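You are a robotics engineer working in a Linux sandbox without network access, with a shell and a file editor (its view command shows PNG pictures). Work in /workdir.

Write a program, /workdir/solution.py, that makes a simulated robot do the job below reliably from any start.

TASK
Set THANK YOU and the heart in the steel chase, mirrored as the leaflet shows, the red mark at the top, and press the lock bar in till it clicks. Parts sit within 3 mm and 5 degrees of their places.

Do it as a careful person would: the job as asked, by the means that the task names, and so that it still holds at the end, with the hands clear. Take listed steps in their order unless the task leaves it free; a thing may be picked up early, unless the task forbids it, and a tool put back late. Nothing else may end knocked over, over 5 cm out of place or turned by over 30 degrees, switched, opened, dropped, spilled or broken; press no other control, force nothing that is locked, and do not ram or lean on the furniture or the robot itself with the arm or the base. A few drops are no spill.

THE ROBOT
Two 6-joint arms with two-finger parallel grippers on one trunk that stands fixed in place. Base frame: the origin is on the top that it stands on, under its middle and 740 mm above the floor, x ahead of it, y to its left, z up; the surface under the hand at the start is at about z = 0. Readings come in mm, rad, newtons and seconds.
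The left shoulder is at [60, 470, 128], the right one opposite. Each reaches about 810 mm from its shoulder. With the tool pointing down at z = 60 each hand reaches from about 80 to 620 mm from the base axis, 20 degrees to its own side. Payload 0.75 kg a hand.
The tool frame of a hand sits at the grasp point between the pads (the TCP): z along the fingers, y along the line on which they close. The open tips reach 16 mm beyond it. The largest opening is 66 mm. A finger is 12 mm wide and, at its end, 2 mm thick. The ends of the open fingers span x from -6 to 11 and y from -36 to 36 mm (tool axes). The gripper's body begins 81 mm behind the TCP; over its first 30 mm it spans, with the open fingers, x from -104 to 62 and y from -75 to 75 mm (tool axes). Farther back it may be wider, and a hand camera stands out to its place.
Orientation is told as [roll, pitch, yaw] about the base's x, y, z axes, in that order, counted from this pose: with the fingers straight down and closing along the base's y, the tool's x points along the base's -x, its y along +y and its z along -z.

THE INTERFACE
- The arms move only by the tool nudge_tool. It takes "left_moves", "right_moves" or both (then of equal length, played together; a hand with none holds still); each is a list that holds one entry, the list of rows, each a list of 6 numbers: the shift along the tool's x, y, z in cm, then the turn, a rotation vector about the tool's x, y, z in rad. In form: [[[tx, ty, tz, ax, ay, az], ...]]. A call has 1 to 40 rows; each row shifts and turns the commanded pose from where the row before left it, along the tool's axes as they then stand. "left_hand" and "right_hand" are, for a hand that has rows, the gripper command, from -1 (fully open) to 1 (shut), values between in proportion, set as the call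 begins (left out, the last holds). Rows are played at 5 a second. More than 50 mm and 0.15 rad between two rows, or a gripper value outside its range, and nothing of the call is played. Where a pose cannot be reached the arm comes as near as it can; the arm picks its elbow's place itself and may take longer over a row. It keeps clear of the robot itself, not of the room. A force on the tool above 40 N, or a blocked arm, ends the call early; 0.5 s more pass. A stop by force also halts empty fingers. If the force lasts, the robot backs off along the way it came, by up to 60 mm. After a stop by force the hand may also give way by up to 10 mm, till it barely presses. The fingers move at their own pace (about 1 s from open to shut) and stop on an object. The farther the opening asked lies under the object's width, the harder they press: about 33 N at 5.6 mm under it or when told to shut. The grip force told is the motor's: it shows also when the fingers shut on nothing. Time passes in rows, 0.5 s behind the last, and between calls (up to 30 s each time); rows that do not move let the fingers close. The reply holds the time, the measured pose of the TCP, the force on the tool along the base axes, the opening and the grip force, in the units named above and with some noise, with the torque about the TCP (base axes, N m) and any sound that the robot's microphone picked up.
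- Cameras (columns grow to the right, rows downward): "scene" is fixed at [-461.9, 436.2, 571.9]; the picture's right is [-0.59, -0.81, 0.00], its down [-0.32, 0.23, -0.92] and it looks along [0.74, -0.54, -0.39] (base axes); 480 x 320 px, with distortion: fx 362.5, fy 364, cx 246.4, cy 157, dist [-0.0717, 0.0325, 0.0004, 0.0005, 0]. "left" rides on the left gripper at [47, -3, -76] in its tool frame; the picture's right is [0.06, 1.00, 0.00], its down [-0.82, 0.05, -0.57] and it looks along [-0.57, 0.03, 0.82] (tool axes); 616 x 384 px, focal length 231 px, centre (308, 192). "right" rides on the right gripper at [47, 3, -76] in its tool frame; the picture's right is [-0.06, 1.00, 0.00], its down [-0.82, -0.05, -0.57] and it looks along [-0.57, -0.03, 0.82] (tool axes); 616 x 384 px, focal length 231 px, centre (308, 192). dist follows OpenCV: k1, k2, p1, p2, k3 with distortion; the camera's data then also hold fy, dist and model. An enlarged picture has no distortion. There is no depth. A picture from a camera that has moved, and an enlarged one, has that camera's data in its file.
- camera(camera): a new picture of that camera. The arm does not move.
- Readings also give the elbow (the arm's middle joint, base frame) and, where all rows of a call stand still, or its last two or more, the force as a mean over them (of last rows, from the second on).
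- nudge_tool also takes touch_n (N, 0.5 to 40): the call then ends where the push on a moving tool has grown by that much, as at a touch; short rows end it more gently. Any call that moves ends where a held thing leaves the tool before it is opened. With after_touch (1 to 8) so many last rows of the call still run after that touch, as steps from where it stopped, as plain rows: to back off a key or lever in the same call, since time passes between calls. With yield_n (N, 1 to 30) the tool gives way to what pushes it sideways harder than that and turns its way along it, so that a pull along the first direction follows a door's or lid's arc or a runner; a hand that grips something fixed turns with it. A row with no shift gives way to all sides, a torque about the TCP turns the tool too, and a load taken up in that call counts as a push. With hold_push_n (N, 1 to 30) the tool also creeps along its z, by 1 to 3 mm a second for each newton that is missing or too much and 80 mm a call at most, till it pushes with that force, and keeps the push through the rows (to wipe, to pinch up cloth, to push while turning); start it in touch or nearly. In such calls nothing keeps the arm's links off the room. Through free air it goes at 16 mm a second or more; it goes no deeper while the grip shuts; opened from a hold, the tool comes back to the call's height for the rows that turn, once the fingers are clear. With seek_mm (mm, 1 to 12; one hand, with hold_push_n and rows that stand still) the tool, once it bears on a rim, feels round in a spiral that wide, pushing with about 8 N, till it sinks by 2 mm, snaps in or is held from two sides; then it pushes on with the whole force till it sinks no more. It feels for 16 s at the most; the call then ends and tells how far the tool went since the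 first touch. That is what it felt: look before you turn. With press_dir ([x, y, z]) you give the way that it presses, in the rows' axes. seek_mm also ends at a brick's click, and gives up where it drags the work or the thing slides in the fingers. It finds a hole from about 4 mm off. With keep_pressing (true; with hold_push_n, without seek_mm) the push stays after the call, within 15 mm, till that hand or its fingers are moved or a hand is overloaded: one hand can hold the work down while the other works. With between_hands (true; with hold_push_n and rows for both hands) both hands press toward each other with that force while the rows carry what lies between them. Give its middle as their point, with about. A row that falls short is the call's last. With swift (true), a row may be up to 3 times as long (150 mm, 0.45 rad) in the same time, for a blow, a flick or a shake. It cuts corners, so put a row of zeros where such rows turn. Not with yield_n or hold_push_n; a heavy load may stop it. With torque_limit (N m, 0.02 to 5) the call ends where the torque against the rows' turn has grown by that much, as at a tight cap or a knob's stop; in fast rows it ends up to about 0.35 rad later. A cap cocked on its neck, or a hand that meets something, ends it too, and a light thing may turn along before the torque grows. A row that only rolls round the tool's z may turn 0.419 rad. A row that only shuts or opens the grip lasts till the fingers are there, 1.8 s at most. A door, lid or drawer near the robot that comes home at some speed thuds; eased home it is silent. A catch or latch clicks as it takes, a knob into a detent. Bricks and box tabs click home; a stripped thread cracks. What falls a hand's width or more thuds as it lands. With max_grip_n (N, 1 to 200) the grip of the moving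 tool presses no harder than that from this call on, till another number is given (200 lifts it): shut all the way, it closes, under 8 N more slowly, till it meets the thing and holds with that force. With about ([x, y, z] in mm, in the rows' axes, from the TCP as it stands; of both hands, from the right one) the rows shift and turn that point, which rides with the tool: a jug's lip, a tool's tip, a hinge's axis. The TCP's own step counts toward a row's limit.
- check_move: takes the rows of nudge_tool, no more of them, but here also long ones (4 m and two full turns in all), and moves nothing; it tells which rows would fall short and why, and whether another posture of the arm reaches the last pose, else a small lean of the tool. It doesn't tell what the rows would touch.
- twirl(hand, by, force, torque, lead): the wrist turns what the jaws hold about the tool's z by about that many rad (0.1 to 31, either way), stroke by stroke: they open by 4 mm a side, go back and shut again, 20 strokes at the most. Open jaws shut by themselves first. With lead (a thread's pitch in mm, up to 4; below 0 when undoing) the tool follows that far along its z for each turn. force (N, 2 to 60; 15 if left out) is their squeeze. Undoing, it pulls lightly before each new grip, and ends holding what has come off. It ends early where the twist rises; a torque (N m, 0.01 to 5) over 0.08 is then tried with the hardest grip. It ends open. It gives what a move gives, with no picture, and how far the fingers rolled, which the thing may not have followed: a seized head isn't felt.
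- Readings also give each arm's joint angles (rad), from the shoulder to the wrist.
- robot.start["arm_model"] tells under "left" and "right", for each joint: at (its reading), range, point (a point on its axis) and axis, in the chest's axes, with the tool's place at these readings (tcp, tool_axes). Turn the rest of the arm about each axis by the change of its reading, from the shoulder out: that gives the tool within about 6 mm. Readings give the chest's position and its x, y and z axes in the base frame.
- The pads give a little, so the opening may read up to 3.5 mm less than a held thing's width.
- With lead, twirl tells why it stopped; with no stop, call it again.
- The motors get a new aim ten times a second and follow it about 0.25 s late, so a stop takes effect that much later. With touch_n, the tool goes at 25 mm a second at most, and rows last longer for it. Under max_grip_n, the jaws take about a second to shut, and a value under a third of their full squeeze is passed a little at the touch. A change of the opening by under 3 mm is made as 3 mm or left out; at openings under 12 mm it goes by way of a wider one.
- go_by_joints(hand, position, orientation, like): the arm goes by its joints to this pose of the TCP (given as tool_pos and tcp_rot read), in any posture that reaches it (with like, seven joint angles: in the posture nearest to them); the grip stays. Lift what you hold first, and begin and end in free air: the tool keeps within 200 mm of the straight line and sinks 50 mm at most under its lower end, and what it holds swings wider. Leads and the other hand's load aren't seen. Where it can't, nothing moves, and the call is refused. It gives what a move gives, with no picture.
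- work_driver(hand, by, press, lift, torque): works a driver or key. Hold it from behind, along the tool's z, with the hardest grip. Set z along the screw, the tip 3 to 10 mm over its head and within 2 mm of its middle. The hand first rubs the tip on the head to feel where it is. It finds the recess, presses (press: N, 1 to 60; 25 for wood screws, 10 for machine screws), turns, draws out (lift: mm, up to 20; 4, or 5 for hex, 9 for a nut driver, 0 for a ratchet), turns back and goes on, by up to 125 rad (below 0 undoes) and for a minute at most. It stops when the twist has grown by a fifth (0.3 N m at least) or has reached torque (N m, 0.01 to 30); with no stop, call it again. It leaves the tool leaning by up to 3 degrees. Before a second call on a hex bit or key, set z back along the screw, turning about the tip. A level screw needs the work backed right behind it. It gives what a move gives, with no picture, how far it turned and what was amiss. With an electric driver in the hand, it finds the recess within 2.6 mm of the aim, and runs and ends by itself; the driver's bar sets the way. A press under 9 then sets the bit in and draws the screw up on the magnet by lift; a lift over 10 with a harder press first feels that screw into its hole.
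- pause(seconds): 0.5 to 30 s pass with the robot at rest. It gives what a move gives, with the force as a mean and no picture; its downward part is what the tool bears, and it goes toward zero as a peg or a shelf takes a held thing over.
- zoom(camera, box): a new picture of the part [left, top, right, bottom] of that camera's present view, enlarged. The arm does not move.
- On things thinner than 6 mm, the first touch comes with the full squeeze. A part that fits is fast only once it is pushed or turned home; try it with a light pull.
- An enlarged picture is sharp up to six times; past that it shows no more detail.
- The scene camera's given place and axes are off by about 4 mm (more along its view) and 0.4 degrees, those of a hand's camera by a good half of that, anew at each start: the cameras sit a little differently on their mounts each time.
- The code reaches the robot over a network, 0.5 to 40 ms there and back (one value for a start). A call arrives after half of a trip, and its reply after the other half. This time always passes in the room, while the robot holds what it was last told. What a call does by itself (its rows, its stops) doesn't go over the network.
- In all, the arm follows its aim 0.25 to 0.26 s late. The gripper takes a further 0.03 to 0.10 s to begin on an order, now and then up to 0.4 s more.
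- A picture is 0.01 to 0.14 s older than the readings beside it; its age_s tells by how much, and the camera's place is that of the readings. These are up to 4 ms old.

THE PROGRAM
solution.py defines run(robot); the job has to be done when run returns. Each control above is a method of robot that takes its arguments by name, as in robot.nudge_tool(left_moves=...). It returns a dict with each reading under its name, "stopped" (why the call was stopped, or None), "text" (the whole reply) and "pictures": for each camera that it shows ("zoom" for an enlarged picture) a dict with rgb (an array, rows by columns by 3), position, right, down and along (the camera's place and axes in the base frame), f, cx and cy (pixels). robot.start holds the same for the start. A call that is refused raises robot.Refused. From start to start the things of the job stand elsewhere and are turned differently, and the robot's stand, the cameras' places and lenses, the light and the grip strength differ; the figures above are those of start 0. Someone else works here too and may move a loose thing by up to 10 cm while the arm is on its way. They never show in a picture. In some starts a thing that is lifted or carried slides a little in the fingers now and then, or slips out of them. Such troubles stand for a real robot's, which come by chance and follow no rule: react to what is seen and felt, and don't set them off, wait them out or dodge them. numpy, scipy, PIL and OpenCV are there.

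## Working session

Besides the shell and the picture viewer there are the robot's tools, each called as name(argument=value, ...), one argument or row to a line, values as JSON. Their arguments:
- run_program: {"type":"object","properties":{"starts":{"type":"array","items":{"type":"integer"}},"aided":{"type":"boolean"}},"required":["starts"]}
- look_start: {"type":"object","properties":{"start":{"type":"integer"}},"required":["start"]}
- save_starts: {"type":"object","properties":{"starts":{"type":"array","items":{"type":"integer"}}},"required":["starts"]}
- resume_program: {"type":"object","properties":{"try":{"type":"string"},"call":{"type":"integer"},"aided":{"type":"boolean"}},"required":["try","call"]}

Start 0 reads:
clock: 0.0
left_tool_pos: [346.0, 77.1, 242.5]
left_tcp_rot: [0.012, 0.007, -0.002]
left_wrist_force: [0.0, 0.6, -0.1]
left_ft_torque: [-0.02, 0.03, -0.02]
left_gripper_width: 66.0
left_finger_force: 0.1
left_joint angles: [0.942, 0.518, 0.0, 0.771, 0.0, 1.866, 0.939]
left_elbow: [178.1, 307.9, 359.2]
right_tool_pos: [359.7, -213.1, 222.7]
right_tcp_rot: [-0.005, 0.007, 0.002]
right_wrist_force: [-0.8, 1.3, -0.5]
right_ft_torque: [0.02, -0.02, 0.0]
right_gripper_width: 66.0
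right_finger_force: 0.1
right_joint angles: [0.709, 0.126, 0.0, 1.431, 0.002, 1.595, 0.705]
right_elbow: [134.0, -407.0, 418.0]
chest position: [-0.0, -0.1, 128.0]
chest axes: [[1.0, 0.0, 0.0], [0.0, 1.0, 0.0], [0.0, 0.0, 1.0]]
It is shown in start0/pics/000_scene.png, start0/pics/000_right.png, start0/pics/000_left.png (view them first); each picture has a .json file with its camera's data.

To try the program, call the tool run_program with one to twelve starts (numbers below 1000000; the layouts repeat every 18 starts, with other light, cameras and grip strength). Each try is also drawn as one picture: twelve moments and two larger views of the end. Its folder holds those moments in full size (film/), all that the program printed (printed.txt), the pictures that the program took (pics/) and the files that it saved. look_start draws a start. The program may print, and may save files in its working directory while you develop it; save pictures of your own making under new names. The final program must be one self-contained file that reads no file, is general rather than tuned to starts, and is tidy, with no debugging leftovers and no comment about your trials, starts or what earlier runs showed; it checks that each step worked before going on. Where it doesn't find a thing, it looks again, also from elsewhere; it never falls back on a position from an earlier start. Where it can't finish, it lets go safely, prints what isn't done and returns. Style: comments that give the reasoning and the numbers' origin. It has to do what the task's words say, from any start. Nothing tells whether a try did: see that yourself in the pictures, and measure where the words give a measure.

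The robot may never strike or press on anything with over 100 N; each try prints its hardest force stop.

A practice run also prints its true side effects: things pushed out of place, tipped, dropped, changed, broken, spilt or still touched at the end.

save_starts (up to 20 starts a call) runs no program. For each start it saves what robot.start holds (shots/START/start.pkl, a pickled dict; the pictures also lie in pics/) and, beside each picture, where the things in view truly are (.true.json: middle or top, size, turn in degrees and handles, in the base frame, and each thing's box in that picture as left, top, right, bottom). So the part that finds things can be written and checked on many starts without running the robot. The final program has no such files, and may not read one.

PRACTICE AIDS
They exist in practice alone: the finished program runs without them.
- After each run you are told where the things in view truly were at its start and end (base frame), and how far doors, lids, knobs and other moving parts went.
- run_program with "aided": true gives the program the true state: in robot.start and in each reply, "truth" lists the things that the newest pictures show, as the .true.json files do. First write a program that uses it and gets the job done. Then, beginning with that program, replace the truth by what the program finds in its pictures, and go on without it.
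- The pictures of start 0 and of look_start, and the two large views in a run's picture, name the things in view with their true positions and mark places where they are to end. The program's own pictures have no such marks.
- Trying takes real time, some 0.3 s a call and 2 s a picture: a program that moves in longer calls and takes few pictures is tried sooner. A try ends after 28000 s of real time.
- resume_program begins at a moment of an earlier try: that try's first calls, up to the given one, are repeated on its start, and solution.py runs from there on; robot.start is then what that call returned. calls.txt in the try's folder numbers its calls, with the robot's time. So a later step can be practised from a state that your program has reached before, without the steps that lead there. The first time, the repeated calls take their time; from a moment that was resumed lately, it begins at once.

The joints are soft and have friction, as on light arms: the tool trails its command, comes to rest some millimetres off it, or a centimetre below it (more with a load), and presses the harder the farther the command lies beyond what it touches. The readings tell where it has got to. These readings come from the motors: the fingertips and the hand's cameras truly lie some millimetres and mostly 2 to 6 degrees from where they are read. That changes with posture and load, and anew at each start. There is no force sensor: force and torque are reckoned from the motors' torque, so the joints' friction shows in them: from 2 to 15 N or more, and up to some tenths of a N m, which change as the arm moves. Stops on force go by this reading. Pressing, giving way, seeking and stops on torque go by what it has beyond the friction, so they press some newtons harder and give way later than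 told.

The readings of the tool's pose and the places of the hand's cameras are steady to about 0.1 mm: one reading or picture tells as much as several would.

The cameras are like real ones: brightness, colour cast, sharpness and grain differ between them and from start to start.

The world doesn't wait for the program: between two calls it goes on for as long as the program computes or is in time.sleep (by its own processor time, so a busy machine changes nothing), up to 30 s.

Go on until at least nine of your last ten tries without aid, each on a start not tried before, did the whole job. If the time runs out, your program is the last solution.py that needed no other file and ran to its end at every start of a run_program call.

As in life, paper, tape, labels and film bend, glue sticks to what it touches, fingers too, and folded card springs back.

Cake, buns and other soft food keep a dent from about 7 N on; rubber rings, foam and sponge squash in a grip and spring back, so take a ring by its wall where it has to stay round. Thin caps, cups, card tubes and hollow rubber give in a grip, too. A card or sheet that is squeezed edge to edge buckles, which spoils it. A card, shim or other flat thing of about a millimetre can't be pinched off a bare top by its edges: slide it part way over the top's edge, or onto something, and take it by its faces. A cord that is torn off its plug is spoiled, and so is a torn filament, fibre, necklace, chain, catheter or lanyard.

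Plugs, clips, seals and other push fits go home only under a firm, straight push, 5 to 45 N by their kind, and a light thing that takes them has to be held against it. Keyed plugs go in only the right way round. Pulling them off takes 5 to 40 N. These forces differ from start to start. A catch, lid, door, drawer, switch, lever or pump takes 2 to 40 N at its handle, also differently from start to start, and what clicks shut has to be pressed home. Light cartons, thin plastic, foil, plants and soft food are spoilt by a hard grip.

```bash
cd /workdir; ls -laR . | head -50; cat start0/pics/*.json; nproc; free -g; python3 --version
```

```text
.:
total 16
drwxr-xr-x  4 agent agent 4096 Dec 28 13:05 .
drwxr-xr-x 22 root  root  4096 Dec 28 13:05 ..
drwxr-xr-x  2 agent agent 4096 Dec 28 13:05 pics
drwxr-xr-x  3 agent agent 4096 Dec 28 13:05 start0

./pics:
total 8
drwxr-xr-x 2 agent agent 4096 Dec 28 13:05 .
drwxr-xr-x 4 agent agent 4096 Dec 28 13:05 ..

./start0:
total 12
drwxr-xr-x 3 agent agent 4096 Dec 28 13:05 .
drwxr-xr-x 4 agent agent 4096 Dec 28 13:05 ..
drwxr-xr-x 2 agent agent 4096 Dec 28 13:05 pics

./start0/pics:
total 940
drwxr-xr-x 2 agent agent   4096 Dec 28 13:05 .
drwxr-xr-x 3 agent agent   4096 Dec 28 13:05 ..
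-rw-r--r-- 1 agent agent    193 Jan  1  1970 000_left.json
-rw-r--r-- 1 agent agent 318472 Jan  1  1970 000_left.png
-rw-r--r-- 1 agent agent    198 Jan  1  1970 000_right.json
-rw-r--r-- 1 agent agent 338436 Jan  1  1970 000_right.png
-rw-r--r-- 1 agent agent    272 Jan  1  1970 000_scene.json
-rw-r--r-- 1 agent agent 278732 Jan  1  1970 000_scene.png
{"position": [299.1, 73.8, 317.9], "right": [-0.058, 0.9983, 0.0107], "down": [0.8212, 0.0417, 0.5691], "along": [0.5677, 0.0418, -0.8222], "f": 230.7, "cx": 308.0, "cy": 192.0, "age_s": 0.038}{"position": [313.8, -210.6, 298.3], "right": [0.0565, 0.9983, -0.0065], "down": [0.8217, -0.0429, 0.5684], "along": [0.5672, -0.0374, -0.8227], "f": 230.7, "cx": 308.0, "cy": 192.0, "age_s": 0.039}{"position": [-461.9, 436.2, 571.9], "right": [-0.5876, -0.8091, 0.0], "down": [-0.3172, 0.2303, -0.92], "along": [0.7444, -0.5406, -0.392], "f": 362.5, "cx": 246.4, "cy": 157.0, "fy": 364.0, "dist": [-0.0717, 0.0325, 0.0004, 0.0005, 0], "model": "radial", "age_s": 0.023}2
               total        used        free      shared  buff/cache   available
Mem:               3           0           3           0           0           3
Swap:              0           0           0
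Python 3.13.15
```

View /workdir/start0/pics/000_scene.png

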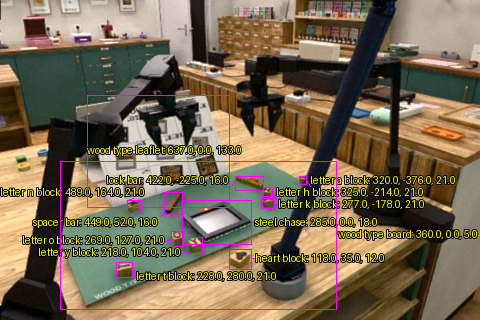

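View /workdir/start0/pics/000_right.png

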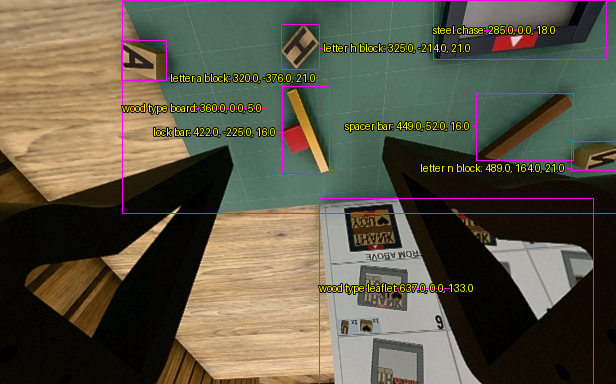

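View /workdir/start0/pics/000_left.png

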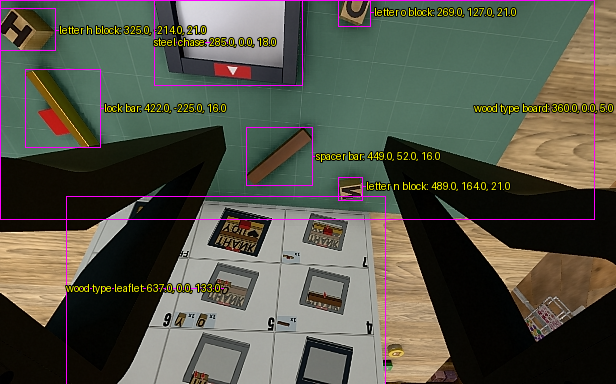

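save_starts(
  starts=[0,1,2,3,4,5,6,7,8,9,10,11,12,13,14,15,16,17],
)

```text
shots/0: start.pkl, pics/000_scene.true.json, pics/000_right.true.json, pics/000_left.true.json
shots/1: start.pkl, pics/000_scene.true.json, pics/000_right.true.json, pics/000_left.true.json
shots/2: start.pkl, pics/000_scene.true.json, pics/000_right.true.json, pics/000_left.true.json
shots/3: start.pkl, pics/000_scene.true.json, pics/000_right.true.json, pics/000_left.true.json
shots/4: start.pkl, pics/000_scene.true.json, pics/000_right.true.json, pics/000_left.true.json
shots/5: start.pkl, pics/000_scene.true.json, pics/000_right.true.json, pics/000_left.true.json
shots/6: start.pkl, pics/000_scene.true.json, pics/000_right.true.json, pics/000_left.true.json
shots/7: start.pkl, pics/000_scene.true.json, pics/000_right.true.json, pics/000_left.true.json
shots/8: start.pkl, pics/000_scene.true.json, pics/000_right.true.json, pics/000_left.true.json
shots/9: start.pkl, pics/000_scene.true.json, pics/000_right.true.json, pics/000_left.true.json
shots/10: start.pkl, pics/000_scene.true.json, pics/000_right.true.json, pics/000_left.true.json
shots/11: start.pkl, pics/000_scene.true.json, pics/000_right.true.json, pics/000_left.true.json
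shots/12: start.pkl, pics/000_scene.true.json, pics/000_right.true.json, pics/000_left.true.json
shots/13: start.pkl, pics/000_scene.true.json, pics/000_right.true.json, pics/000_left.true.json
shots/14: start.pkl, pics/000_scene.true.json, pics/000_right.true.json, pics/000_left.true.json
shots/15: start.pkl, pics/000_scene.true.json, pics/000_right.true.json, pics/000_left.true.json
shots/16: start.pkl, pics/000_scene.true.json, pics/000_right.true.json, pics/000_left.true.json
shots/17: start.pkl, pics/000_scene.true.json, pics/000_right.true.json, pics/000_left.true.json
```

look_start(
  start=1,
)

```text
clock: 0.0
left_tool_pos: [290.1, 4.0, 220.1]
left_tcp_rot: [0.012, 0.007, -0.002]
left_wrist_force: [0.9, -1.4, 0.0]
left_ft_torque: [0.05, 0.01, 0.0]
left_gripper_width: 66.0
left_finger_force: 0.0
left_joint angles: [1.112, 0.712, 0.0, 0.504, 0.002, 1.939, 1.11]
left_elbow: [167.1, 253.9, 315.9]
right_tool_pos: [280.5, -216.5, 306.4]
right_tcp_rot: [-0.009, 0.007, 0.0]
right_wrist_force: [0.9, 0.2, 0.1]
right_ft_torque: [-0.01, -0.02, 0.01]
right_gripper_width: 66.0
right_finger_force: 0.2
right_joint angles: [0.855, -0.038, 0.0, 1.353, 0.0, 1.838, 0.853]
right_elbow: [92.0, -433.9, 430.0]
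chest position: [0.1, -0.1, 128.1]
chest axes: [[1.0, 0.0, 0.0], [0.0, 1.0, 0.0], [0.0, 0.0, 1.0]]
pictures: runs/002_start1/pics/000_scene.png, runs/002_start1/pics/000_right.png, runs/002_start1/pics/000_left.png
```

```bash
cd /workdir; ls -R shots/0 runs; cat shots/0/pics/000_scene.true.json; echo; python3 -c "
import pickle
d=pickle.load(open('shots/0/start.pkl','rb'))
for k,v in d.items():
    if k=='pictures':
        for c,p in v.items():
            print(c,{a:(b if a!='rgb' else b.shape) for a,b in p.items()})
    else: print(k,repr(v))
"
```

```text
runs:
002_start1

runs/002_start1:
pics

runs/002_start1/pics:
000_left.json
000_left.png
000_right.json
000_right.png
000_scene.json
000_scene.png

shots/0:
pics
start.pkl

shots/0/pics:
000_left.json
000_left.png
000_left.true.json
000_right.json
000_right.png
000_right.true.json
000_scene.json
000_scene.png
000_scene.true.json
{"time_s": 0.0, "things": [{"name": "letter t block", "centre": [228.0, 280.0, 21.0], "size": [19.0, 32.0, 23.0], "yaw": -17.0, "tilt": 0, "foot_top_z": [9.0, 32.0], "box": [116, 262, 132, 277]}, {"name": "letter h block", "centre": [325.0, -214.0, 21.0], "size": [22.0, 32.0, 23.0], "yaw": 38.0, "tilt": 0, "foot_top_z": [9.0, 32.0], "box": [263, 187, 272, 198]}, {"name": "letter a block", "centre": [320.0, -376.0, 21.0], "size": [25.0, 32.0, 23.0], "yaw": -26.0, "tilt": 0, "foot_top_z": [9.0, 32.0], "box": [299, 176, 306, 184]}, {"name": "letter n block", "centre": [489.0, 164.0, 21.0], "size": [23.0, 32.0, 23.0], "yaw": -165.0, "tilt": 0, "foot_top_z": [9.0, 32.0], "box": [127, 200, 140, 213]}, {"name": "letter k block", "centre": [277.0, -178.0, 21.0], "size": [21.0, 32.0, 23.0], "yaw": -9.0, "tilt": 0, "foot_top_z": [9.0, 32.0], "box": [262, 196, 274, 208]}, {"name": "letter y block",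 "centre": [218.0, 104.0, 21.0], "size": [24.0, 32.0, 23.0], "yaw": -93.0, "tilt": 0, "foot_top_z": [9.0, 32.0], "box": [187, 237, 202, 253]}, {"name": "letter o block", "centre": [269.0, 127.0, 21.0], "size": [24.0, 32.0, 23.0], "yaw": 78.0, "tilt": 0, "foot_top_z": [9.0, 32.0], "box": [171, 231, 183, 246]}, {"name": "heart block", "centre": [118.0, 35.0, 12.0], "size": [42.0, 32.0, 23.0], "yaw": 108.0, "tilt": 0, "foot_top_z": [0.0, 23.0], "box": [229, 249, 251, 269]}, {"name": "spacer bar", "centre": [449.0, 52.0, 16.0], "size": [111.0, 18.0, 13.0], "yaw": -45.0, "tilt": 0, "foot_top_z": [9.0, 22.0], "box": [164, 192, 182, 214]}, {"name": "lock bar", "centre": [422.0, -225.0, 16.0], "size": [111.0, 16.0, 38.0], "yaw": 16.0, "tilt": 94, "foot_top_z": [7.0, 26.0], "box": [235, 176, 263, 190]}, {"name": "steel chase", "centre": [285.0, 0.0, 18.0], "size": [144.0, 132.0, 17.0], "yaw": -90.0, "tilt": 0, "foot_top_z": [9.0, 26.0], "box": [182, 200, 251, 244]}, {"name": "wood type board", "centre": [360.0, 0.0, 5.0], "size": [760.0, 360.0, 9.0], "yaw": -90.0, "tilt": 0, "foot_top_z": [0.0, 9.0], "box": [60, 161, 336, 309]}, {"name": "wood type leaflet", "centre": [637.0, 0.0, 133.0], "size": [420.0, 193.0, 265.0], "yaw": -90.0, "tilt": 0, "foot_top_z": [0.0, 265.0], "box": [87, 95, 229, 207]}]}
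stopped None
text 'clock: 0.0\nleft_tool_pos: [346.0, 77.1, 242.5]\nleft_tcp_rot: [0.012, 0.007, -0.002]\nleft_wrist_force: [0.0, 0.6, -0.1]\nleft_ft_torque: [-0.02, 0.03, -0.02]\nleft_gripper_width: 66.0\nleft_finger_force: 0.1\nleft_joint angles: [0.942, 0.518, 0.0, 0.771, 0.0, 1.866, 0.939]\nleft_elbow: [178.1, 307.9, 359.2]\nright_tool_pos: [359.7, -213.1, 222.7]\nright_tcp_rot: [-0.005, 0.007, 0.002]\nright_wrist_force: [-0.8, 1.3, -0.5]\nright_ft_torque: [0.02, -0.02, 0.0]\nright_gripper_width: 66.0\nright_finger_force: 0.1\nright_joint angles: [0.709, 0.126, 0.0, 1.431, 0.002, 1.595, 0.705]\nright_elbow: [134.0, -407.0, 418.0]\nchest position: [-0.0, -0.1, 128.0]\nchest axes: [[1.0, 0.0, 0.0], [0.0, 1.0, 0.0], [0.0, 0.0, 1.0]]'
clock 0.0
left_tool_pos [346.0, 77.1, 242.5]
left_tcp_rot [0.012, 0.007, -0.002]
left_wrist_force [0.0, 0.6, -0.1]
left_ft_torque [-0.02, 0.03, -0.02]
left_gripper_width 66.0
left_finger_force 0.1
left_joint angles [0.942, 0.518, 0.0, 0.771, 0.0, 1.866, 0.939]
left_elbow [178.1, 307.9, 359.2]
right_tool_pos [359.7, -213.1, 222.7]
right_tcp_rot [-0.005, 0.007, 0.002]
right_wrist_force [-0.8, 1.3, -0.5]
right_ft_torque [0.02, -0.02, 0.0]
right_gripper_width 66.0
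right_finger_force 0.1
right_joint angles [0.709, 0.126, 0.0, 1.431, 0.002, 1.595, 0.705]
right_elbow [134.0, -407.0, 418.0]
chest position [-0.0, -0.1, 128.0]
chest axes [[1.0, 0.0, 0.0], [0.0, 1.0, 0.0], [0.0, 0.0, 1.0]]
scene {'position': array([-461.9,  436.2,  571.9]), 'right': array([-0.5876, -0.8091,  0.    ]), 'down': array([-0.3172,  0.2303, -0.92  ]), 'along': array([ 0.7444, -0.5406, -0.392 ]), 'f': 362.5, 'cx': 246.4, 'cy': 157.0, 'fy': 364.0, 'dist': array([-0.0717,  0.0325,  0.0004,  0.0005,  0.    ]), 'model': 'radial', 'age_s': 0.023, 'rgb': (320, 480, 3)}
right {'position': array([ 313.8, -210.6,  298.3]), 'right': array([ 0.0565,  0.9983, -0.0065]), 'down': array([ 0.8217, -0.0429,  0.5684]), 'along': array([ 0.5672, -0.0374, -0.8227]), 'f': 230.7, 'cx': 308.0, 'cy': 192.0, 'age_s': 0.039, 'rgb': (384, 616, 3)}
left {'position': array([299.1,  73.8, 317.9]), 'right': array([-0.058 ,  0.9983,  0.0107]), 'down': array([0.8212, 0.0417, 0.5691]), 'along': array([ 0.5677,  0.0418, -0.8222]), 'f': 230.7, 'cx': 308.0, 'cy': 192.0, 'age_s': 0.038, 'rgb': (384, 616, 3)}
arm_model {'left': {'at': [0.94213, 0.51889, 0.0, 0.77161, -0.00035, 1.86506, 0.93864], 'range': [[-3.05433, 3.05433], [-1.81514, 1.22173], [0.0, 0.0], [0.03491, 3.10669], [-3.05433, 3.05433], [-1.8326, 2.19911], [-3.05433, 3.05433]], 'point': [[60.0, 470.0, -48.0], [60.0, 470.0, 0.0], [60.0, 470.0, 0.0], [177.9, 307.9, 231.0], [290.9, 152.4, 286.4], [347.4, 74.7, 314.1], [346.6, 75.9, 209.3]], 'axis': [[0.0, 0.0, -1.0], [0.8088, 0.5881, 0.0], [0.0, 0.0, 0.0], [0.8088, 0.5881, 0.0], [-0.5652, 0.7772, -0.2767], [0.8087, 0.5882, 0.0004], [0.0078, -0.0114, 0.9999]], 'slides': [False, False, False, False, False, False, False], 'tcp': [346.0, 77.0, 114.3], 'tool_axes': [[-1.0, 0.0024, 0.0071], [0.0025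, 0.9999, 0.0114], [-0.007, 0.0114, -0.9999]]}, 'right': {'at': [0.70791, 0.12619, 0.0, 1.43082, 0.00157, 1.59453, 0.70459], 'range': [[-3.05433, 3.05433], [-1.81514, 1.22173], [0.0, 0.0], [0.03491, 3.10669], [-3.05433, 3.05433], [-1.8326, 2.19911], [-3.05433, 3.05433]], 'point': [[60.0, -470.0, -48.0], [60.0, -470.0, 0.0], [60.0, -470.0, 0.0], [133.6, -407.0, 290.2], [285.5, -277.0, 292.9], [361.5, -212.0, 294.3], [360.6, -212.5, 189.6]], 'axis': [[0.0, 0.0, 1.0], [-0.6502, 0.7598, 0.0], [0.0, 0.0, 0.0], [-0.6502, 0.7598, 0.0], [0.7597, 0.6501, 0.0138], [-0.6502, 0.7597, 0.0016], [-0.0086, -0.0052, -1.0]], 'slides': [False, False, False, False, False, False, False], 'tcp': [359.8, -213.0, 94.6], 'tool_axes': [[-1.0, -0.0025, 0.0078], [-0.0025, 1.0, -0.0052], [-0.0078, -0.0052, -1.0]]}}
```

View /workdir/runs/002_start1/pics/000_scene.png

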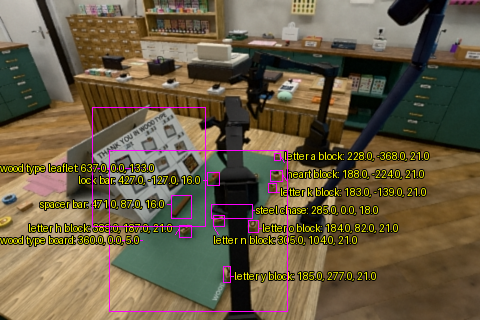

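```bash
cd /workdir; cat > tab.py <<'E'
import json,pickle
for s in range(18):
    T={}
    for c in ['scene','left','right']:
        for t in json.load(open(f'shots/{s}/pics/000_{c}.true.json'))['things']:
            T[t['name']]=t
    d=pickle.load(open(f'shots/{s}/start.pkl','rb'))
    print('--- start',s,d['left_tool_pos'],d['right_tool_pos'],d['pictures']['scene']['position'], d['arm_model']['left']['point'][1], d['chest position'])
    for n in sorted(T):
        t=T[n]; print('  ',n,t['centre'],t['size'],t['yaw'],t['tilt'],t['foot_top_z'],{k:v for k,v in t.items() if k not in('name','centre','size','yaw','tilt','foot_top_z','box')} or '')
E
python3 tab.py
```

```text
--- start 0 [346.0, 77.1, 242.5] [359.7, -213.1, 222.7] [-461.9  436.2  571.9] [60.0, 470.0, 0.0] [-0.0, -0.1, 128.0]
   heart block [118.0, 35.0, 12.0] [42.0, 32.0, 23.0] 108.0 0 [0.0, 23.0] 
   letter a block [320.0, -376.0, 21.0] [25.0, 32.0, 23.0] -26.0 0 [9.0, 32.0] 
   letter h block [325.0, -214.0, 21.0] [22.0, 32.0, 23.0] 38.0 0 [9.0, 32.0] 
   letter k block [277.0, -178.0, 21.0] [21.0, 32.0, 23.0] -9.0 0 [9.0, 32.0] 
   letter n block [489.0, 164.0, 21.0] [23.0, 32.0, 23.0] -165.0 0 [9.0, 32.0] 
   letter o block [269.0, 127.0, 21.0] [24.0, 32.0, 23.0] 78.0 0 [9.0, 32.0] 
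   letter t block [228.0, 280.0, 21.0] [19.0, 32.0, 23.0] -17.0 0 [9.0, 32.0] 
   letter y block [218.0, 104.0, 21.0] [24.0, 32.0, 23.0] -93.0 0 [9.0, 32.0] 
   lock bar [422.0, -225.0, 16.0] [111.0, 16.0, 38.0] 16.0 94 [7.0, 26.0] 
   spacer bar [449.0, 52.0, 16.0] [111.0, 18.0, 13.0] -45.0 0 [9.0, 22.0] 
   steel chase [285.0, 0.0, 18.0] [144.0, 132.0, 17.0] -90.0 0 [9.0, 26.0] 
   wood type board [360.0, 0.0, 5.0] [760.0, 360.0, 9.0] -90.0 0 [0.0, 9.0] 
   wood type leaflet [637.0, 0.0, 133.0] [420.0, 193.0, 265.0] -90.0 0 [0.0, 265.0] 
--- start 1 [290.1, 4.0, 220.1] [280.5, -216.5, 306.4] [-24.1 656.5 702.1] [60.0, 470.0, 0.0] [0.1, -0.1, 128.1]
   heart block [188.0, -224.0, 21.0] [42.0, 32.0, 23.0] -116.0 0 [9.0, 32.0] 
   letter a block [228.0, -368.0, 21.0] [25.0, 32.0, 23.0] -166.0 0 [9.0, 32.0] 
   letter h block [389.0, 187.0, 21.0] [22.0, 32.0, 23.0] 160.0 0 [9.0, 32.0] 
   letter k block [183.0, -139.0, 21.0] [21.0, 32.0, 23.0] 55.0 0 [9.0, 32.0] 
   letter n block [305.0, 104.0, 21.0] [23.0, 32.0, 23.0] 132.0 0 [9.0, 32.0] 
   letter o block [184.0, 82.0, 21.0] [24.0, 32.0, 23.0] 6.0 0 [9.0, 32.0] 
   letter u block [266.0, -173.0, 21.0] [20.0, 32.0, 23.0] 8.0 0 [9.0, 32.0] 
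   letter y block [185.0, 277.0, 21.0] [24.0, 32.0, 23.0] 46.0 0 [9.0, 32.0] 
   lock bar [427.0, -127.0, 16.0] [111.0, 16.0, 38.0] 60.0 94 [7.0, 26.0] 
   spacer bar [471.0, 87.0, 16.0] [111.0, 18.0, 13.0] -88.0 0 [9.0, 22.0] 
   steel chase [285.0, 0.0, 18.0] [144.0, 132.0, 17.0] -90.0 0 [9.0, 26.0] 
   wood type board [360.0, 0.0, 5.0] [760.0, 360.0, 9.0] -90.0 0 [0.0, 9.0] 
   wood type leaflet [637.0, 0.0, 133.0] [420.0, 193.0, 265.0] -90.0 0 [0.0, 265.0] 
--- start 2 [327.1, 136.9, 275.9] [327.6, -134.6, 222.1] [-611.5 1770.1 1085.7] [60.0, 470.0, 0.0] [0.1, -0.2, 127.9]
   heart block [86.0, -64.0, 12.0] [42.0, 32.0, 23.0] 73.0 0 [0.0, 23.0] 
   letter a block [221.0, -293.0, 21.0] [25.0, 32.0, 23.0] 135.0 0 [9.0, 32.0] 
   letter h block [451.0, -162.0, 21.0] [22.0, 32.0, 23.0] -121.0 0 [9.0, 32.0] 
   letter k block [150.0, -236.0, 11.0] [21.0, 32.0, 23.0] -119.0 90 [0.0, 21.0] 
   letter n block [318.0, 266.0, 21.0] [23.0, 32.0, 23.0] 16.0 0 [9.0, 32.0] 
   letter o block [260.0, 310.0, 21.0] [24.0, 32.0, 23.0] -150.0 0 [9.0, 32.0] 
   letter t block [291.0, 369.0, 21.0] [19.0, 32.0, 23.0] -3.0 0 [9.0, 32.0] 
   letter u block [148.0, 61.0, 12.0] [20.0, 32.0, 23.0] 17.0 0 [0.0, 23.0] 
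   lock bar [316.0, -163.0, 16.0] [111.0, 16.0, 38.0] 125.0 94 [7.0, 26.0] 
   spacer bar [425.0, 269.0, 16.0] [111.0, 18.0, 13.0] 88.0 0 [9.0, 22.0] 
   steel chase [285.0, 50.0, 18.0] [144.0, 132.0, 17.0] -90.0 0 [9.0, 26.0] 
   wood type board [360.0, 50.0, 5.0] [760.0, 360.0, 9.0] -90.0 0 [0.0, 9.0] 
   wood type leaflet [637.0, 50.0, 133.0] [420.0, 193.0, 265.0] -90.0 0 [0.0, 265.0] 
--- start 3 [347.8, 71.3, 220.8] [291.3, -201.4, 273.0] [-964.8 1608.3  765.7] [60.0, 470.0, 0.0] [0.0, -0.0, 128.0]
   letter a block [185.0, -332.0, 21.0] [25.0, 32.0, 23.0] 88.0 0 [9.0, 32.0] 
   letter h block [493.0, -2.0, 21.0] [22.0, 32.0, 23.0] -174.0 0 [9.0, 32.0] 
   letter k block [137.0, 142.0, 12.0] [21.0, 32.0, 23.0] 120.0 0 [0.0, 23.0] 
   letter n block [455.0, 55.0, 21.0] [23.0, 32.0, 23.0] 156.0 0 [9.0, 32.0] 
   letter o block [191.0, 88.0, 21.0] [24.0, 32.0, 23.0] 172.0 0 [9.0, 32.0] 
   letter t block [154.0, 220.0, 10.0] [19.0, 32.0, 23.0] 45.0 90 [0.0, 19.0] 
   letter u block [103.0, 14.0, 12.0] [20.0, 32.0, 23.0] 93.0 0 [0.0, 23.0] 
   letter y block [284.0, 232.0, 21.0] [24.0, 32.0, 23.0] 91.0 0 [9.0, 32.0] 
   lock bar [495.0, -161.0, 16.0] [111.0, 16.0, 38.0] 127.0 94 [7.0, 26.0] 
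   spacer bar [414.0, 215.0, 16.0] [111.0, 18.0, 13.0] -179.0 0 [9.0, 22.0] 
   steel chase [285.0, 0.0, 18.0] [144.0, 132.0, 17.0] -90.0 0 [9.0, 26.0] 
   wood type board [360.0, 0.0, 5.0] [760.0, 360.0, 9.0] -90.0 0 [0.0, 9.0] 
   wood type leaflet [637.0, 0.0, 133.0] [420.0, 193.0, 265.0] -90.0 0 [0.0, 265.0] 
--- start 4 [338.2, 107.0, 221.3] [304.5, -180.6, 276.9] [-332.9  276.  1503.1] [60.0, 470.0, 0.0] [0.2, -0.0, 128.1]
   heart block [168.0, -315.0, 18.0] [42.0, 32.0, 23.0] -165.0 16 [0.0, 36.0] 
   letter a block [115.0, -48.0, 12.0] [25.0, 32.0, 23.0] -41.0 0 [0.0, 23.0] 
   letter h block [448.0, -196.0, 21.0] [22.0, 32.0, 23.0] 9.0 0 [9.0, 32.0] 
   letter k block [293.0, -192.0, 21.0] [21.0, 32.0, 23.0] -16.0 0 [9.0, 32.0] 
   letter n block [442.0, -44.0, 21.0] [23.0, 32.0, 23.0] -107.0 0 [9.0, 32.0] 
   letter o block [216.0, 190.0, 21.0] [24.0, 32.0, 23.0] 175.0 0 [9.0, 32.0] 
   letter t block [190.0, 260.0, 21.0] [19.0, 32.0, 23.0] -159.0 0 [9.0, 32.0] 
   letter y block [187.0, 313.0, 21.0] [24.0, 32.0, 23.0] 137.0 0 [9.0, 32.0] 
   lock bar [337.0, -116.0, 16.0] [111.0, 16.0, 38.0] -160.0 94 [7.0, 26.0] 
   spacer bar [433.0, 90.0, 16.0] [111.0, 18.0, 13.0] 18.0 0 [9.0, 22.0] 
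   steel chase [285.0, 0.0, 18.0] [144.0, 132.0, 17.0] -90.0 0 [9.0, 26.0] 
   wood type board [360.0, 0.0, 5.0] [760.0, 360.0, 9.0] -90.0 0 [0.0, 9.0] 
   wood type leaflet [637.0, 0.0, 133.0] [420.0, 193.0, 265.0] -90.0 0 [0.0, 265.0] 
--- start 5 [396.5, 470.4, 264.9] [353.1, -387.5, 270.1] [-308.4 1460.6  853.1] [60.0, 470.0, 0.0] [0.1, -0.0, 127.9]
   coin dish [450.0, -760.0, 167.0] [140.0, 100.0, 14.0] 0.0 0 [160.0, 174.0] 
   heart block [201.0, -211.0, 21.0] [42.0, 32.0, 23.0] 110.0 0 [9.0, 32.0] 
   letter a block [268.0, -365.0, 21.0] [25.0, 32.0, 23.0] -128.0 0 [9.0, 32.0] 
   letter h block [415.0, -57.0, 21.0] [22.0, 32.0, 23.0] -154.0 0 [9.0, 32.0] 
   letter k block [197.0, -304.0, 21.0] [21.0, 32.0, 23.0] 68.0 0 [9.0, 32.0] 
   letter n block [320.0, -108.0, 21.0] [23.0, 32.0, 23.0] 12.0 0 [9.0, 32.0] 
   letter o block [184.0, -12.0, 21.0] [24.0, 32.0, 23.0] -99.0 0 [9.0, 32.0] 
   letter t block [128.0, 92.0, 12.0] [19.0, 32.0, 23.0] -19.0 0 [0.0, 23.0] 
   letter u block [105.0, -91.0, 12.0] [20.0, 32.0, 23.0] -110.0 0 [0.0, 23.0] 
   letter y block [226.0, 154.0, 21.0] [24.0, 32.0, 23.0] -39.0 0 [9.0, 32.0] 
   lock bar [482.0, -168.0, 16.0] [111.0, 16.0, 38.0] -94.0 94 [7.0, 26.0] 
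   spacer bar [493.0, 96.0, 16.0] [111.0, 18.0, 13.0] -67.0 0 [9.0, 22.0] Traceback (most recent call last):
  File "/workdir/tab.py", line 10, in <module>
    t=T[n]; print('  ',n,t['centre'],t['size'],t['yaw'],t['tilt'],t['foot_top_z'],{k:v for k,v in t.items() if k not in('name','centre','size','yaw','tilt','foot_top_z','box')} or '')
                                     ~^^^^^^^^
KeyError: 'size'
```

```bash
cd /workdir; cat > tab.py <<'E'
import json,pickle
for s in range(5,18):
    T={}
    for c in ['scene','left','right']:
        for t in json.load(open(f'shots/{s}/pics/000_{c}.true.json'))['things']:
            T[t['name']]=t
    d=pickle.load(open(f'shots/{s}/start.pkl','rb'))
    print('--- start',s,d['left_tool_pos'],d['right_tool_pos'],d['pictures']['scene']['position'])
    for n in sorted(T):
        t=T[n]
        if 'size' not in t: print('  ',t); continue
        print('  ',n.replace('letter ','').replace(' block',''),[int(v) for v in t['centre']],int(t['yaw']),t['tilt'] or '',t['size'] if not ('block' in n or 'bar' in n or 'chase' in n or 'wood' in n) else '')
E
python3 tab.py
```

```text
--- start 5 [396.5, 470.4, 264.9] [353.1, -387.5, 270.1] [-308.4 1460.6  853.1]
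   coin dish [450, -760, 167] 0  [140.0, 100.0, 14.0]
   heart [201, -211, 21] 110  
   a [268, -365, 21] -128  
   h [415, -57, 21] -154  
   k [197, -304, 21] 68  
   n [320, -108, 21] 12  
   o [184, -12, 21] -99  
   t [128, 92, 12] -19  
   u [105, -91, 12] -110  
   y [226, 154, 21] -39  
   lock bar [482, -168, 16] -94 94 
   spacer bar [493, 96, 16] -67  
   {'name': 'squishy toy', 'centre': [300.0, -741.0, 186.0], 'corners': [[306.0, -704.0, 186.0], [260.0, -730.0, 186.0], [296.0, -777.0, 186.0], [340.0, -749.0, 186.0]], 'top_z': 213.0}
--- start 6 [326.0, 139.3, 269.8] [367.8, -199.7, 222.0] [ 97.  809.2 395.7]
   heart [221, -257, 21] 9  
   a [192, -156, 21] 19  
   h [482, -155, 21] -151  
   k [218, 180, 21] 113  
   n [450, 49, 21] -151  
   o [110, -7, 12] -172  
   t [215, 241, 21] -70  
   u [282, -84, 21] -6  
   y [237, 350, 21] -46  
   lock bar [427, -60, 16] -163 94 
   spacer bar [447, 198, 16] 51  
   steel chase [285, 50, 18] -90  
   wood type board [360, 50, 5] -90  
   wood type leaflet [637, 50, 133] -90  
--- start 7 [352.2, 36.9, 220.4] [395.9, -248.1, 222.1] [-362.6 1380.7  721.7]
   heart [249, -378, 21] -98  
   a [291, -247, 21] -14  
   h [467, -72, 21] -128  
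   k [128, -111, 12] 154  
   n [349, 116, 21] 146  
   o [266, 141, 21] -84  
   t [314, 322, 21] 123  
   u [203, -294, 21] 143  
   y [195, 0, 21] 0  
   lock bar [407, -134, 16] -17 94 
   spacer bar [458, 43, 16] -4  
   steel chase [285, 0, 18] -90  
   wood type board [360, 0, 5] -90  
   wood type leaflet [637, 0, 133] -90  
--- start 8 [289.2, 20.2, 220.0] [325.7, -262.6, 278.8] [-962.4  895.5  866.2]
   a [263, -205, 21] 112  
   h [330, -211, 21] -143  
   k [110, -223, 12] -92  
   n [448, -192, 21] -24  
   o [109, -24, 12] 19  
   t [246, 266, 21] 63  
   u [229, -413, 21] -13  
   y [198, 216, 21] -178  
   lock bar [447, -98, 16] 111 94 
   spacer bar [458, 53, 16] -159  
   steel chase [285, -50, 18] -90  
   wood type board [360, -50, 5] -90  
   wood type leaflet [637, -50, 133] -90  
--- start 9 [396.1, 470.3, 204.5] [296.7, -295.5, 340.4] [-228.7  653.7  687.8]
   heart [174, -147, 19] -36 19 
   a [219, -261, 21] -49  
   h [448, -23, 21] 29  
   k [203, -378, 21] 107  
   n [491, -148, 21] -123  
   o [190, 109, 21] 104  
   t [156, 215, 10] 149 90 
   u [125, -292, 12] -119  
   y [284, 273, 21] -33  
   lock bar [432, -237, 16] 35 94 
   spacer bar [393, 96, 16] -132  
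   steel chase [285, -50, 18] -90  
   wood type board [360, -50, 5] -90  
--- start 10 [334.3, 116.9, 221.1] [319.1, -154.7, 270.3] [-311.7  459.5  594.1]
   heart [175, -153, 20] 157 21 
   a [259, -215, 21] 37  
   h [462, 14, 21] -31  
   k [164, -45, 16] 119 17 
   n [426, 111, 21] 67  
   o [270, 176, 21] 10  
   t [294, 238, 21] -119  
   u [322, -285, 21] -46  
   y [319, 297, 21] -144  
   lock bar [445, -206, 16] -177 94 
   spacer bar [436, 217, 16] 167  
   steel chase [285, 0, 18] -90  
   wood type board [360, 0, 5] -90  
   wood type leaflet [637, 0, 133] -90  
--- start 11 [360.9, 212.4, 221.6] [330.2, -127.3, 221.3] [-178.8  703.1  449. ]
   heart [260, -235, 21] 157  
   a [95, 27, 12] 90  
   h [448, -32, 21] 160  
   k [186, -43, 21] -14  
   n [429, 137, 21] -96  
   o [285, 168, 21] 94  
   t [196, 279, 21] 165  
   u [195, -309, 21] -151  
   y [143, 180, 12] 129  
   lock bar [478, -134, 16] -105 94 
   spacer bar [372, 210, 16] 149  
   steel chase [285, 50, 18] -90  
   wood type board [360, 50, 5] -90  
   wood type leaflet [637, 50, 133] -90  
--- start 12 [362.6, 208.8, 222.0] [341.8, -92.8, 220.7] [-923.9 1032.9  823.7]
   heart [167, -20, 18] -126 15 
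   a [159, 102, 15] 41 24 
   h [425, 148, 21] 122  
   k [200, -188, 21] 148  
   n [411, -41, 21] 115  
   o [171, 298, 18] -46 22 
   t [269, 186, 21] 74  
   u [316, -341, 21] -169  
   y [135, 223, 12] 51  
   lock bar [429, -185, 16] -25 94 
   spacer bar [476, 77, 16] 97  
   steel chase [285, 0, 18] -90  
   wood type board [360, 0, 5] -90  
   wood type leaflet [637, 0, 133] -90  
--- start 13 [289.4, 12.3, 219.9] [329.1, -257.6, 273.9] [-278.6  880.4 1524.6]
   heart [229, -338, 21] 76  
   a [147, -64, 12] -151  
   h [451, -182, 21] 162  
   k [93, -124, 12] -135  
   n [435, -42, 21] 164  
   o [115, 65, 12] -174  
   t [196, 168, 21] -77  
   u [161, -201, 16] -113 18 
   y [281, 168, 21] 101  
   lock bar [322, -124, 16] -14 94 
   spacer bar [471, 26, 16] -17  
   steel chase [285, 0, 18] -90  
   wood type board [360, 0, 5] -90  
   wood type leaflet [637, 0, 133] -90  
--- start 14 [289.3, 21.4, 220.5] [302.7, -289.0, 339.7] [-932.5 1582.3  620.6]
   heart [283, -261, 21] 6  
   a [234, -180, 21] -78  
   h [463, -211, 21] 104  
   k [181, 76, 21] 5  
   n [459, 151, 21] 135  
   o [164, -63, 17] 48 17 
   t [127, -1, 12] 147  
   lock bar [401, -134, 16] -50 94 
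   spacer bar [376, 89, 16] 136  
   steel chase [285, -50, 18] -90  
   wood type board [360, -50, 5] -90  
   wood type leaflet [637, -50, 133] -90  
--- start 15 [396.4, 469.5, 254.5] [412.4, -430.3, 259.3] [-440.6  537.9  648.8]
   coin dish [450, -810, 167] 0  [140.0, 100.0, 14.0]
   heart [228, -157, 21] -5  
   a [264, -350, 21] 107  
   h [468, -33, 21] -52  
   k [23, -223, 12] -24  
   n [458, 100, 21] -73  
   o [274, 138, 21] 42  
   t [123, -73, 12] -123  
   u [290, -224, 21] -104  
   y [249, 240, 21] 82  
   lock bar [440, -172, 16] 112 94 
   spacer bar [373, 79, 16] 150  
   {'name': 'squishy toy', 'centre': [300.0, -791.0, 186.0], 'corners': [[306.0, -754.0, 186.0], [260.0, -780.0, 186.0], [296.0, -827.0, 186.0], [340.0, -799.0, 186.0]], 'top_z': 213.0}
--- start 16 [293.7, 198.9, 281.0] [346.1, -74.7, 220.5] [-788.2 1718.   838.7]
   heart [171, -113, 19] -140 17 
   a [173, -34, 19] -132 25 
   h [445, -193, 21] 112  
   k [190, 76, 21] 31  
   n [492, -7, 21] -21  
   o [295, 298, 21] 108  
   u [187, -365, 21] 54  
   y [186, 163, 21] 94  
   lock bar [430, -151, 16] -178 94 
   spacer bar [435, 95, 16] 124  
   steel chase [285, 0, 18] -90  
   wood type board [360, 0, 5] -90  
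   wood type leaflet [637, 0, 133] -90  
--- start 17 [347.0, 72.8, 220.1] [317.3, -157.7, 270.1] [-132.4  483.   982.8]
   heart [232, -287, 21] 178  
   a [182, -15, 21] -102  
   h [396, -84, 21] 34  
   k [233, -354, 21] -97  
   n [400, 79, 21] -14  
   t [302, 277, 21] 113  
   u [243, -130, 21] -137  
   y [168, 252, 17] -91 24 
   lock bar [483, -202, 16] -93 94 
   spacer bar [350, 165, 16] 93  
   steel chase [285, 0, 18] -90  
   wood type board [360, 0, 5] -90  
   wood type leaflet [637, 0, 133] -90  
```

```bash
cd /workdir; python3 -c "
from PIL import Image
W=Image.new('RGB',(480*4,320*5))
for s in range(18):
    W.paste(Image.open(f'shots/{s}/pics/000_scene.png'),(480*(s%4),320*(s//4)))
W.save('pics/scenes.png')
"
```

```text
(no output)
```

View /workdir/pics/scenes.png

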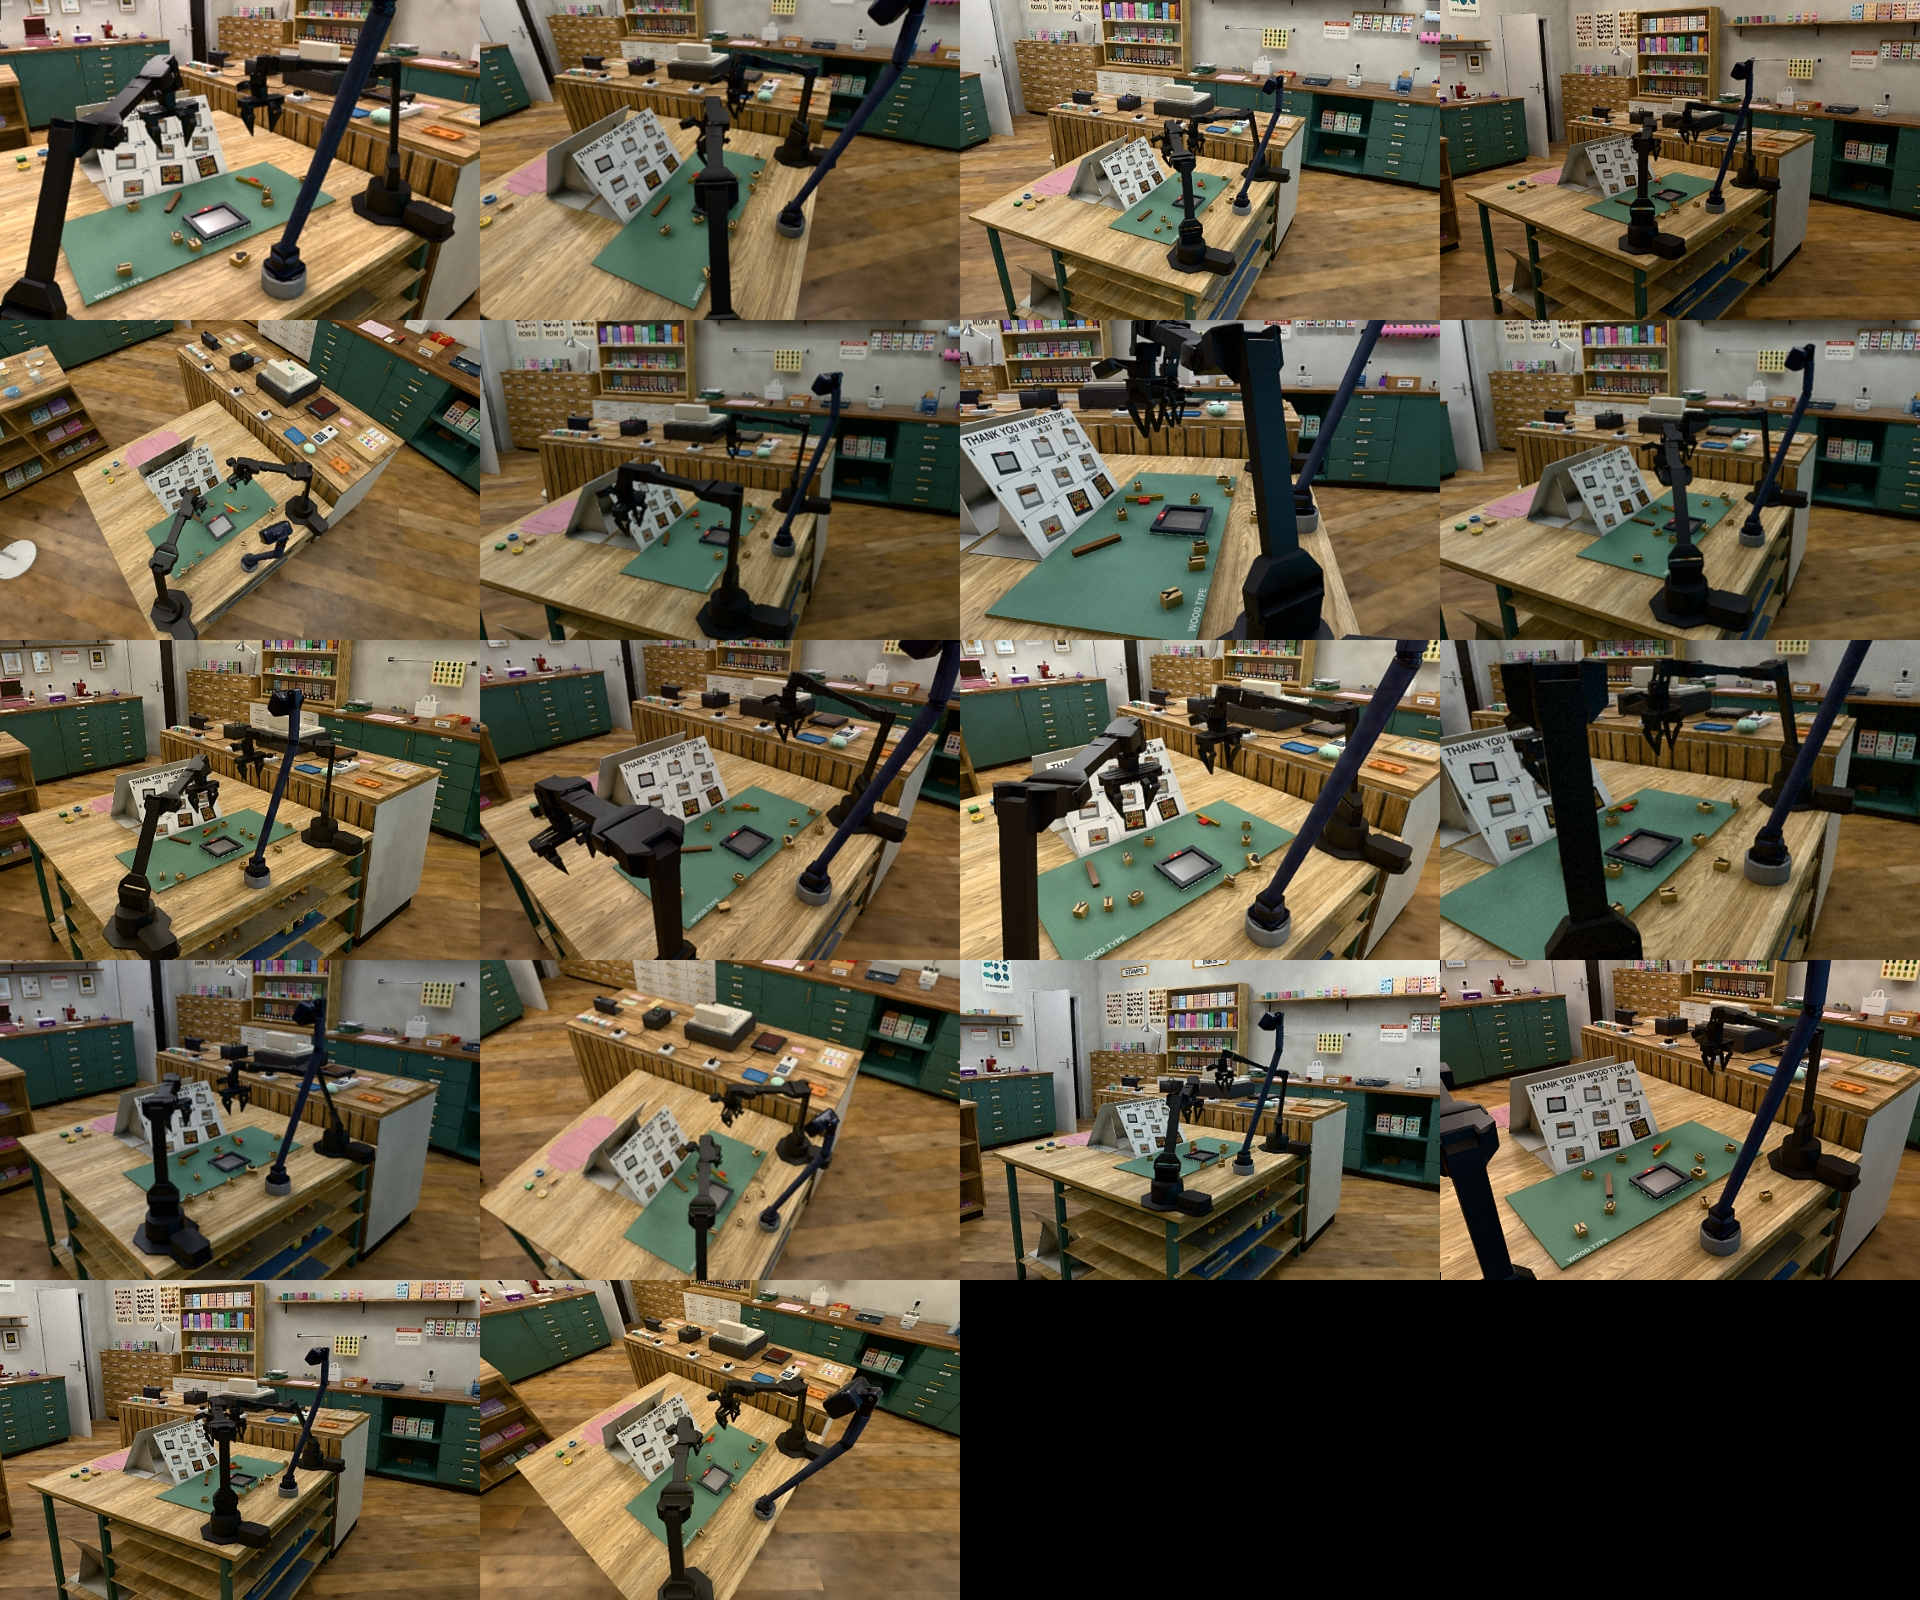

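```bash
cd /workdir; cat > lib0.py <<'E'
import numpy as np, cv2, pickle, time
from scipy.spatial.transform import Rotation as Rot
R0=np.diag([-1.,1.,-1.])
def rmat(rpy): return Rot.from_euler('xyz',rpy).as_matrix()@R0
def rpy_of(R): return Rot.from_matrix(R@R0.T).as_euler('xyz')
def pose(r,h): return np.array(r[h+'_tool_pos'],float), rmat(r[h+'_tcp_rot'])
def rows_between(p0,Ra,p1,Rb,step=40.,turn=0.13,nmin=1):
    rv=Rot.from_matrix(Ra.T@Rb).as_rotvec()
    n=max(nmin,int(np.ceil(np.linalg.norm(p1-p0)/step)),int(np.ceil(np.linalg.norm(rv)/turn)))
    rows=[];R=Ra
    for i in range(n):
        rows.append(list(R.T@(p1-p0)/n/10)+list(rv/n))
        R=R@Rot.from_rotvec(rv/n).as_matrix()
    return [[float(v) for v in r] for r in rows]
class Arm:
    def __init__(s,robot,h):
        s.r=robot;s.h=h;s.last=robot.start
        s.p,s.R=pose(robot.start,h)
    def go(s,p,R=None,still=0,step=40.,turn=0.13,**kw):
        p=np.array(p,float)
        if R is None:R=s.R
        rows=rows_between(s.p,s.R,p,R,step,turn)+[[0.]*6]*still
        if 'grip' in kw: kw[s.h+'_hand']=kw.pop('grip')
        while rows:
            r=s.r.nudge_tool(**{s.h+'_moves':[rows[:40]]},**kw); rows=rows[40:]
        s.p,s.R=p,R;s.last=r
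        mp,mR=pose(r,s.h)
        print(s.h,'cmd',p.round(1),rpy_of(R).round(3),'meas',mp,r[s.h+'_tcp_rot'],'F',r[s.h+'_wrist_force'],'stop',r['stopped'],'pics',list(r.get('pictures',{})))
        return r
E
cat lib0.py > solution.py; cat >> solution.py <<'E'
def run(robot):
    print(robot.start.get('truth'))
    L=Arm(robot,'left');Rr=Arm(robot,'right')
    r=Rr.go([300,-350,250],rmat([0,0,0]))
    print(r['text']); print(r.keys())
    r=L.go([380,0,260],rmat([0,-0.5,0]))
    r=robot.camera(camera='left')
    print(r['text']); print(r.keys())
    for box in ([154,0,462,192],[154,96,462,288],[205,20,411,148],[205,130,411,258]):
        r=robot.zoom(camera='left',box=box)
        print(r['text']); print({k:(v if k!='rgb' else v.shape) for k,v in r['pictures']['zoom'].items()})
    r=L.go([330,0,110],rmat([0,0.0,0]))
    r=robot.camera(camera='left')
    r=L.go([260,0,90],rmat([0,0.45,0]))
    r=robot.camera(camera='left')
E
```

```text
(no output)
```

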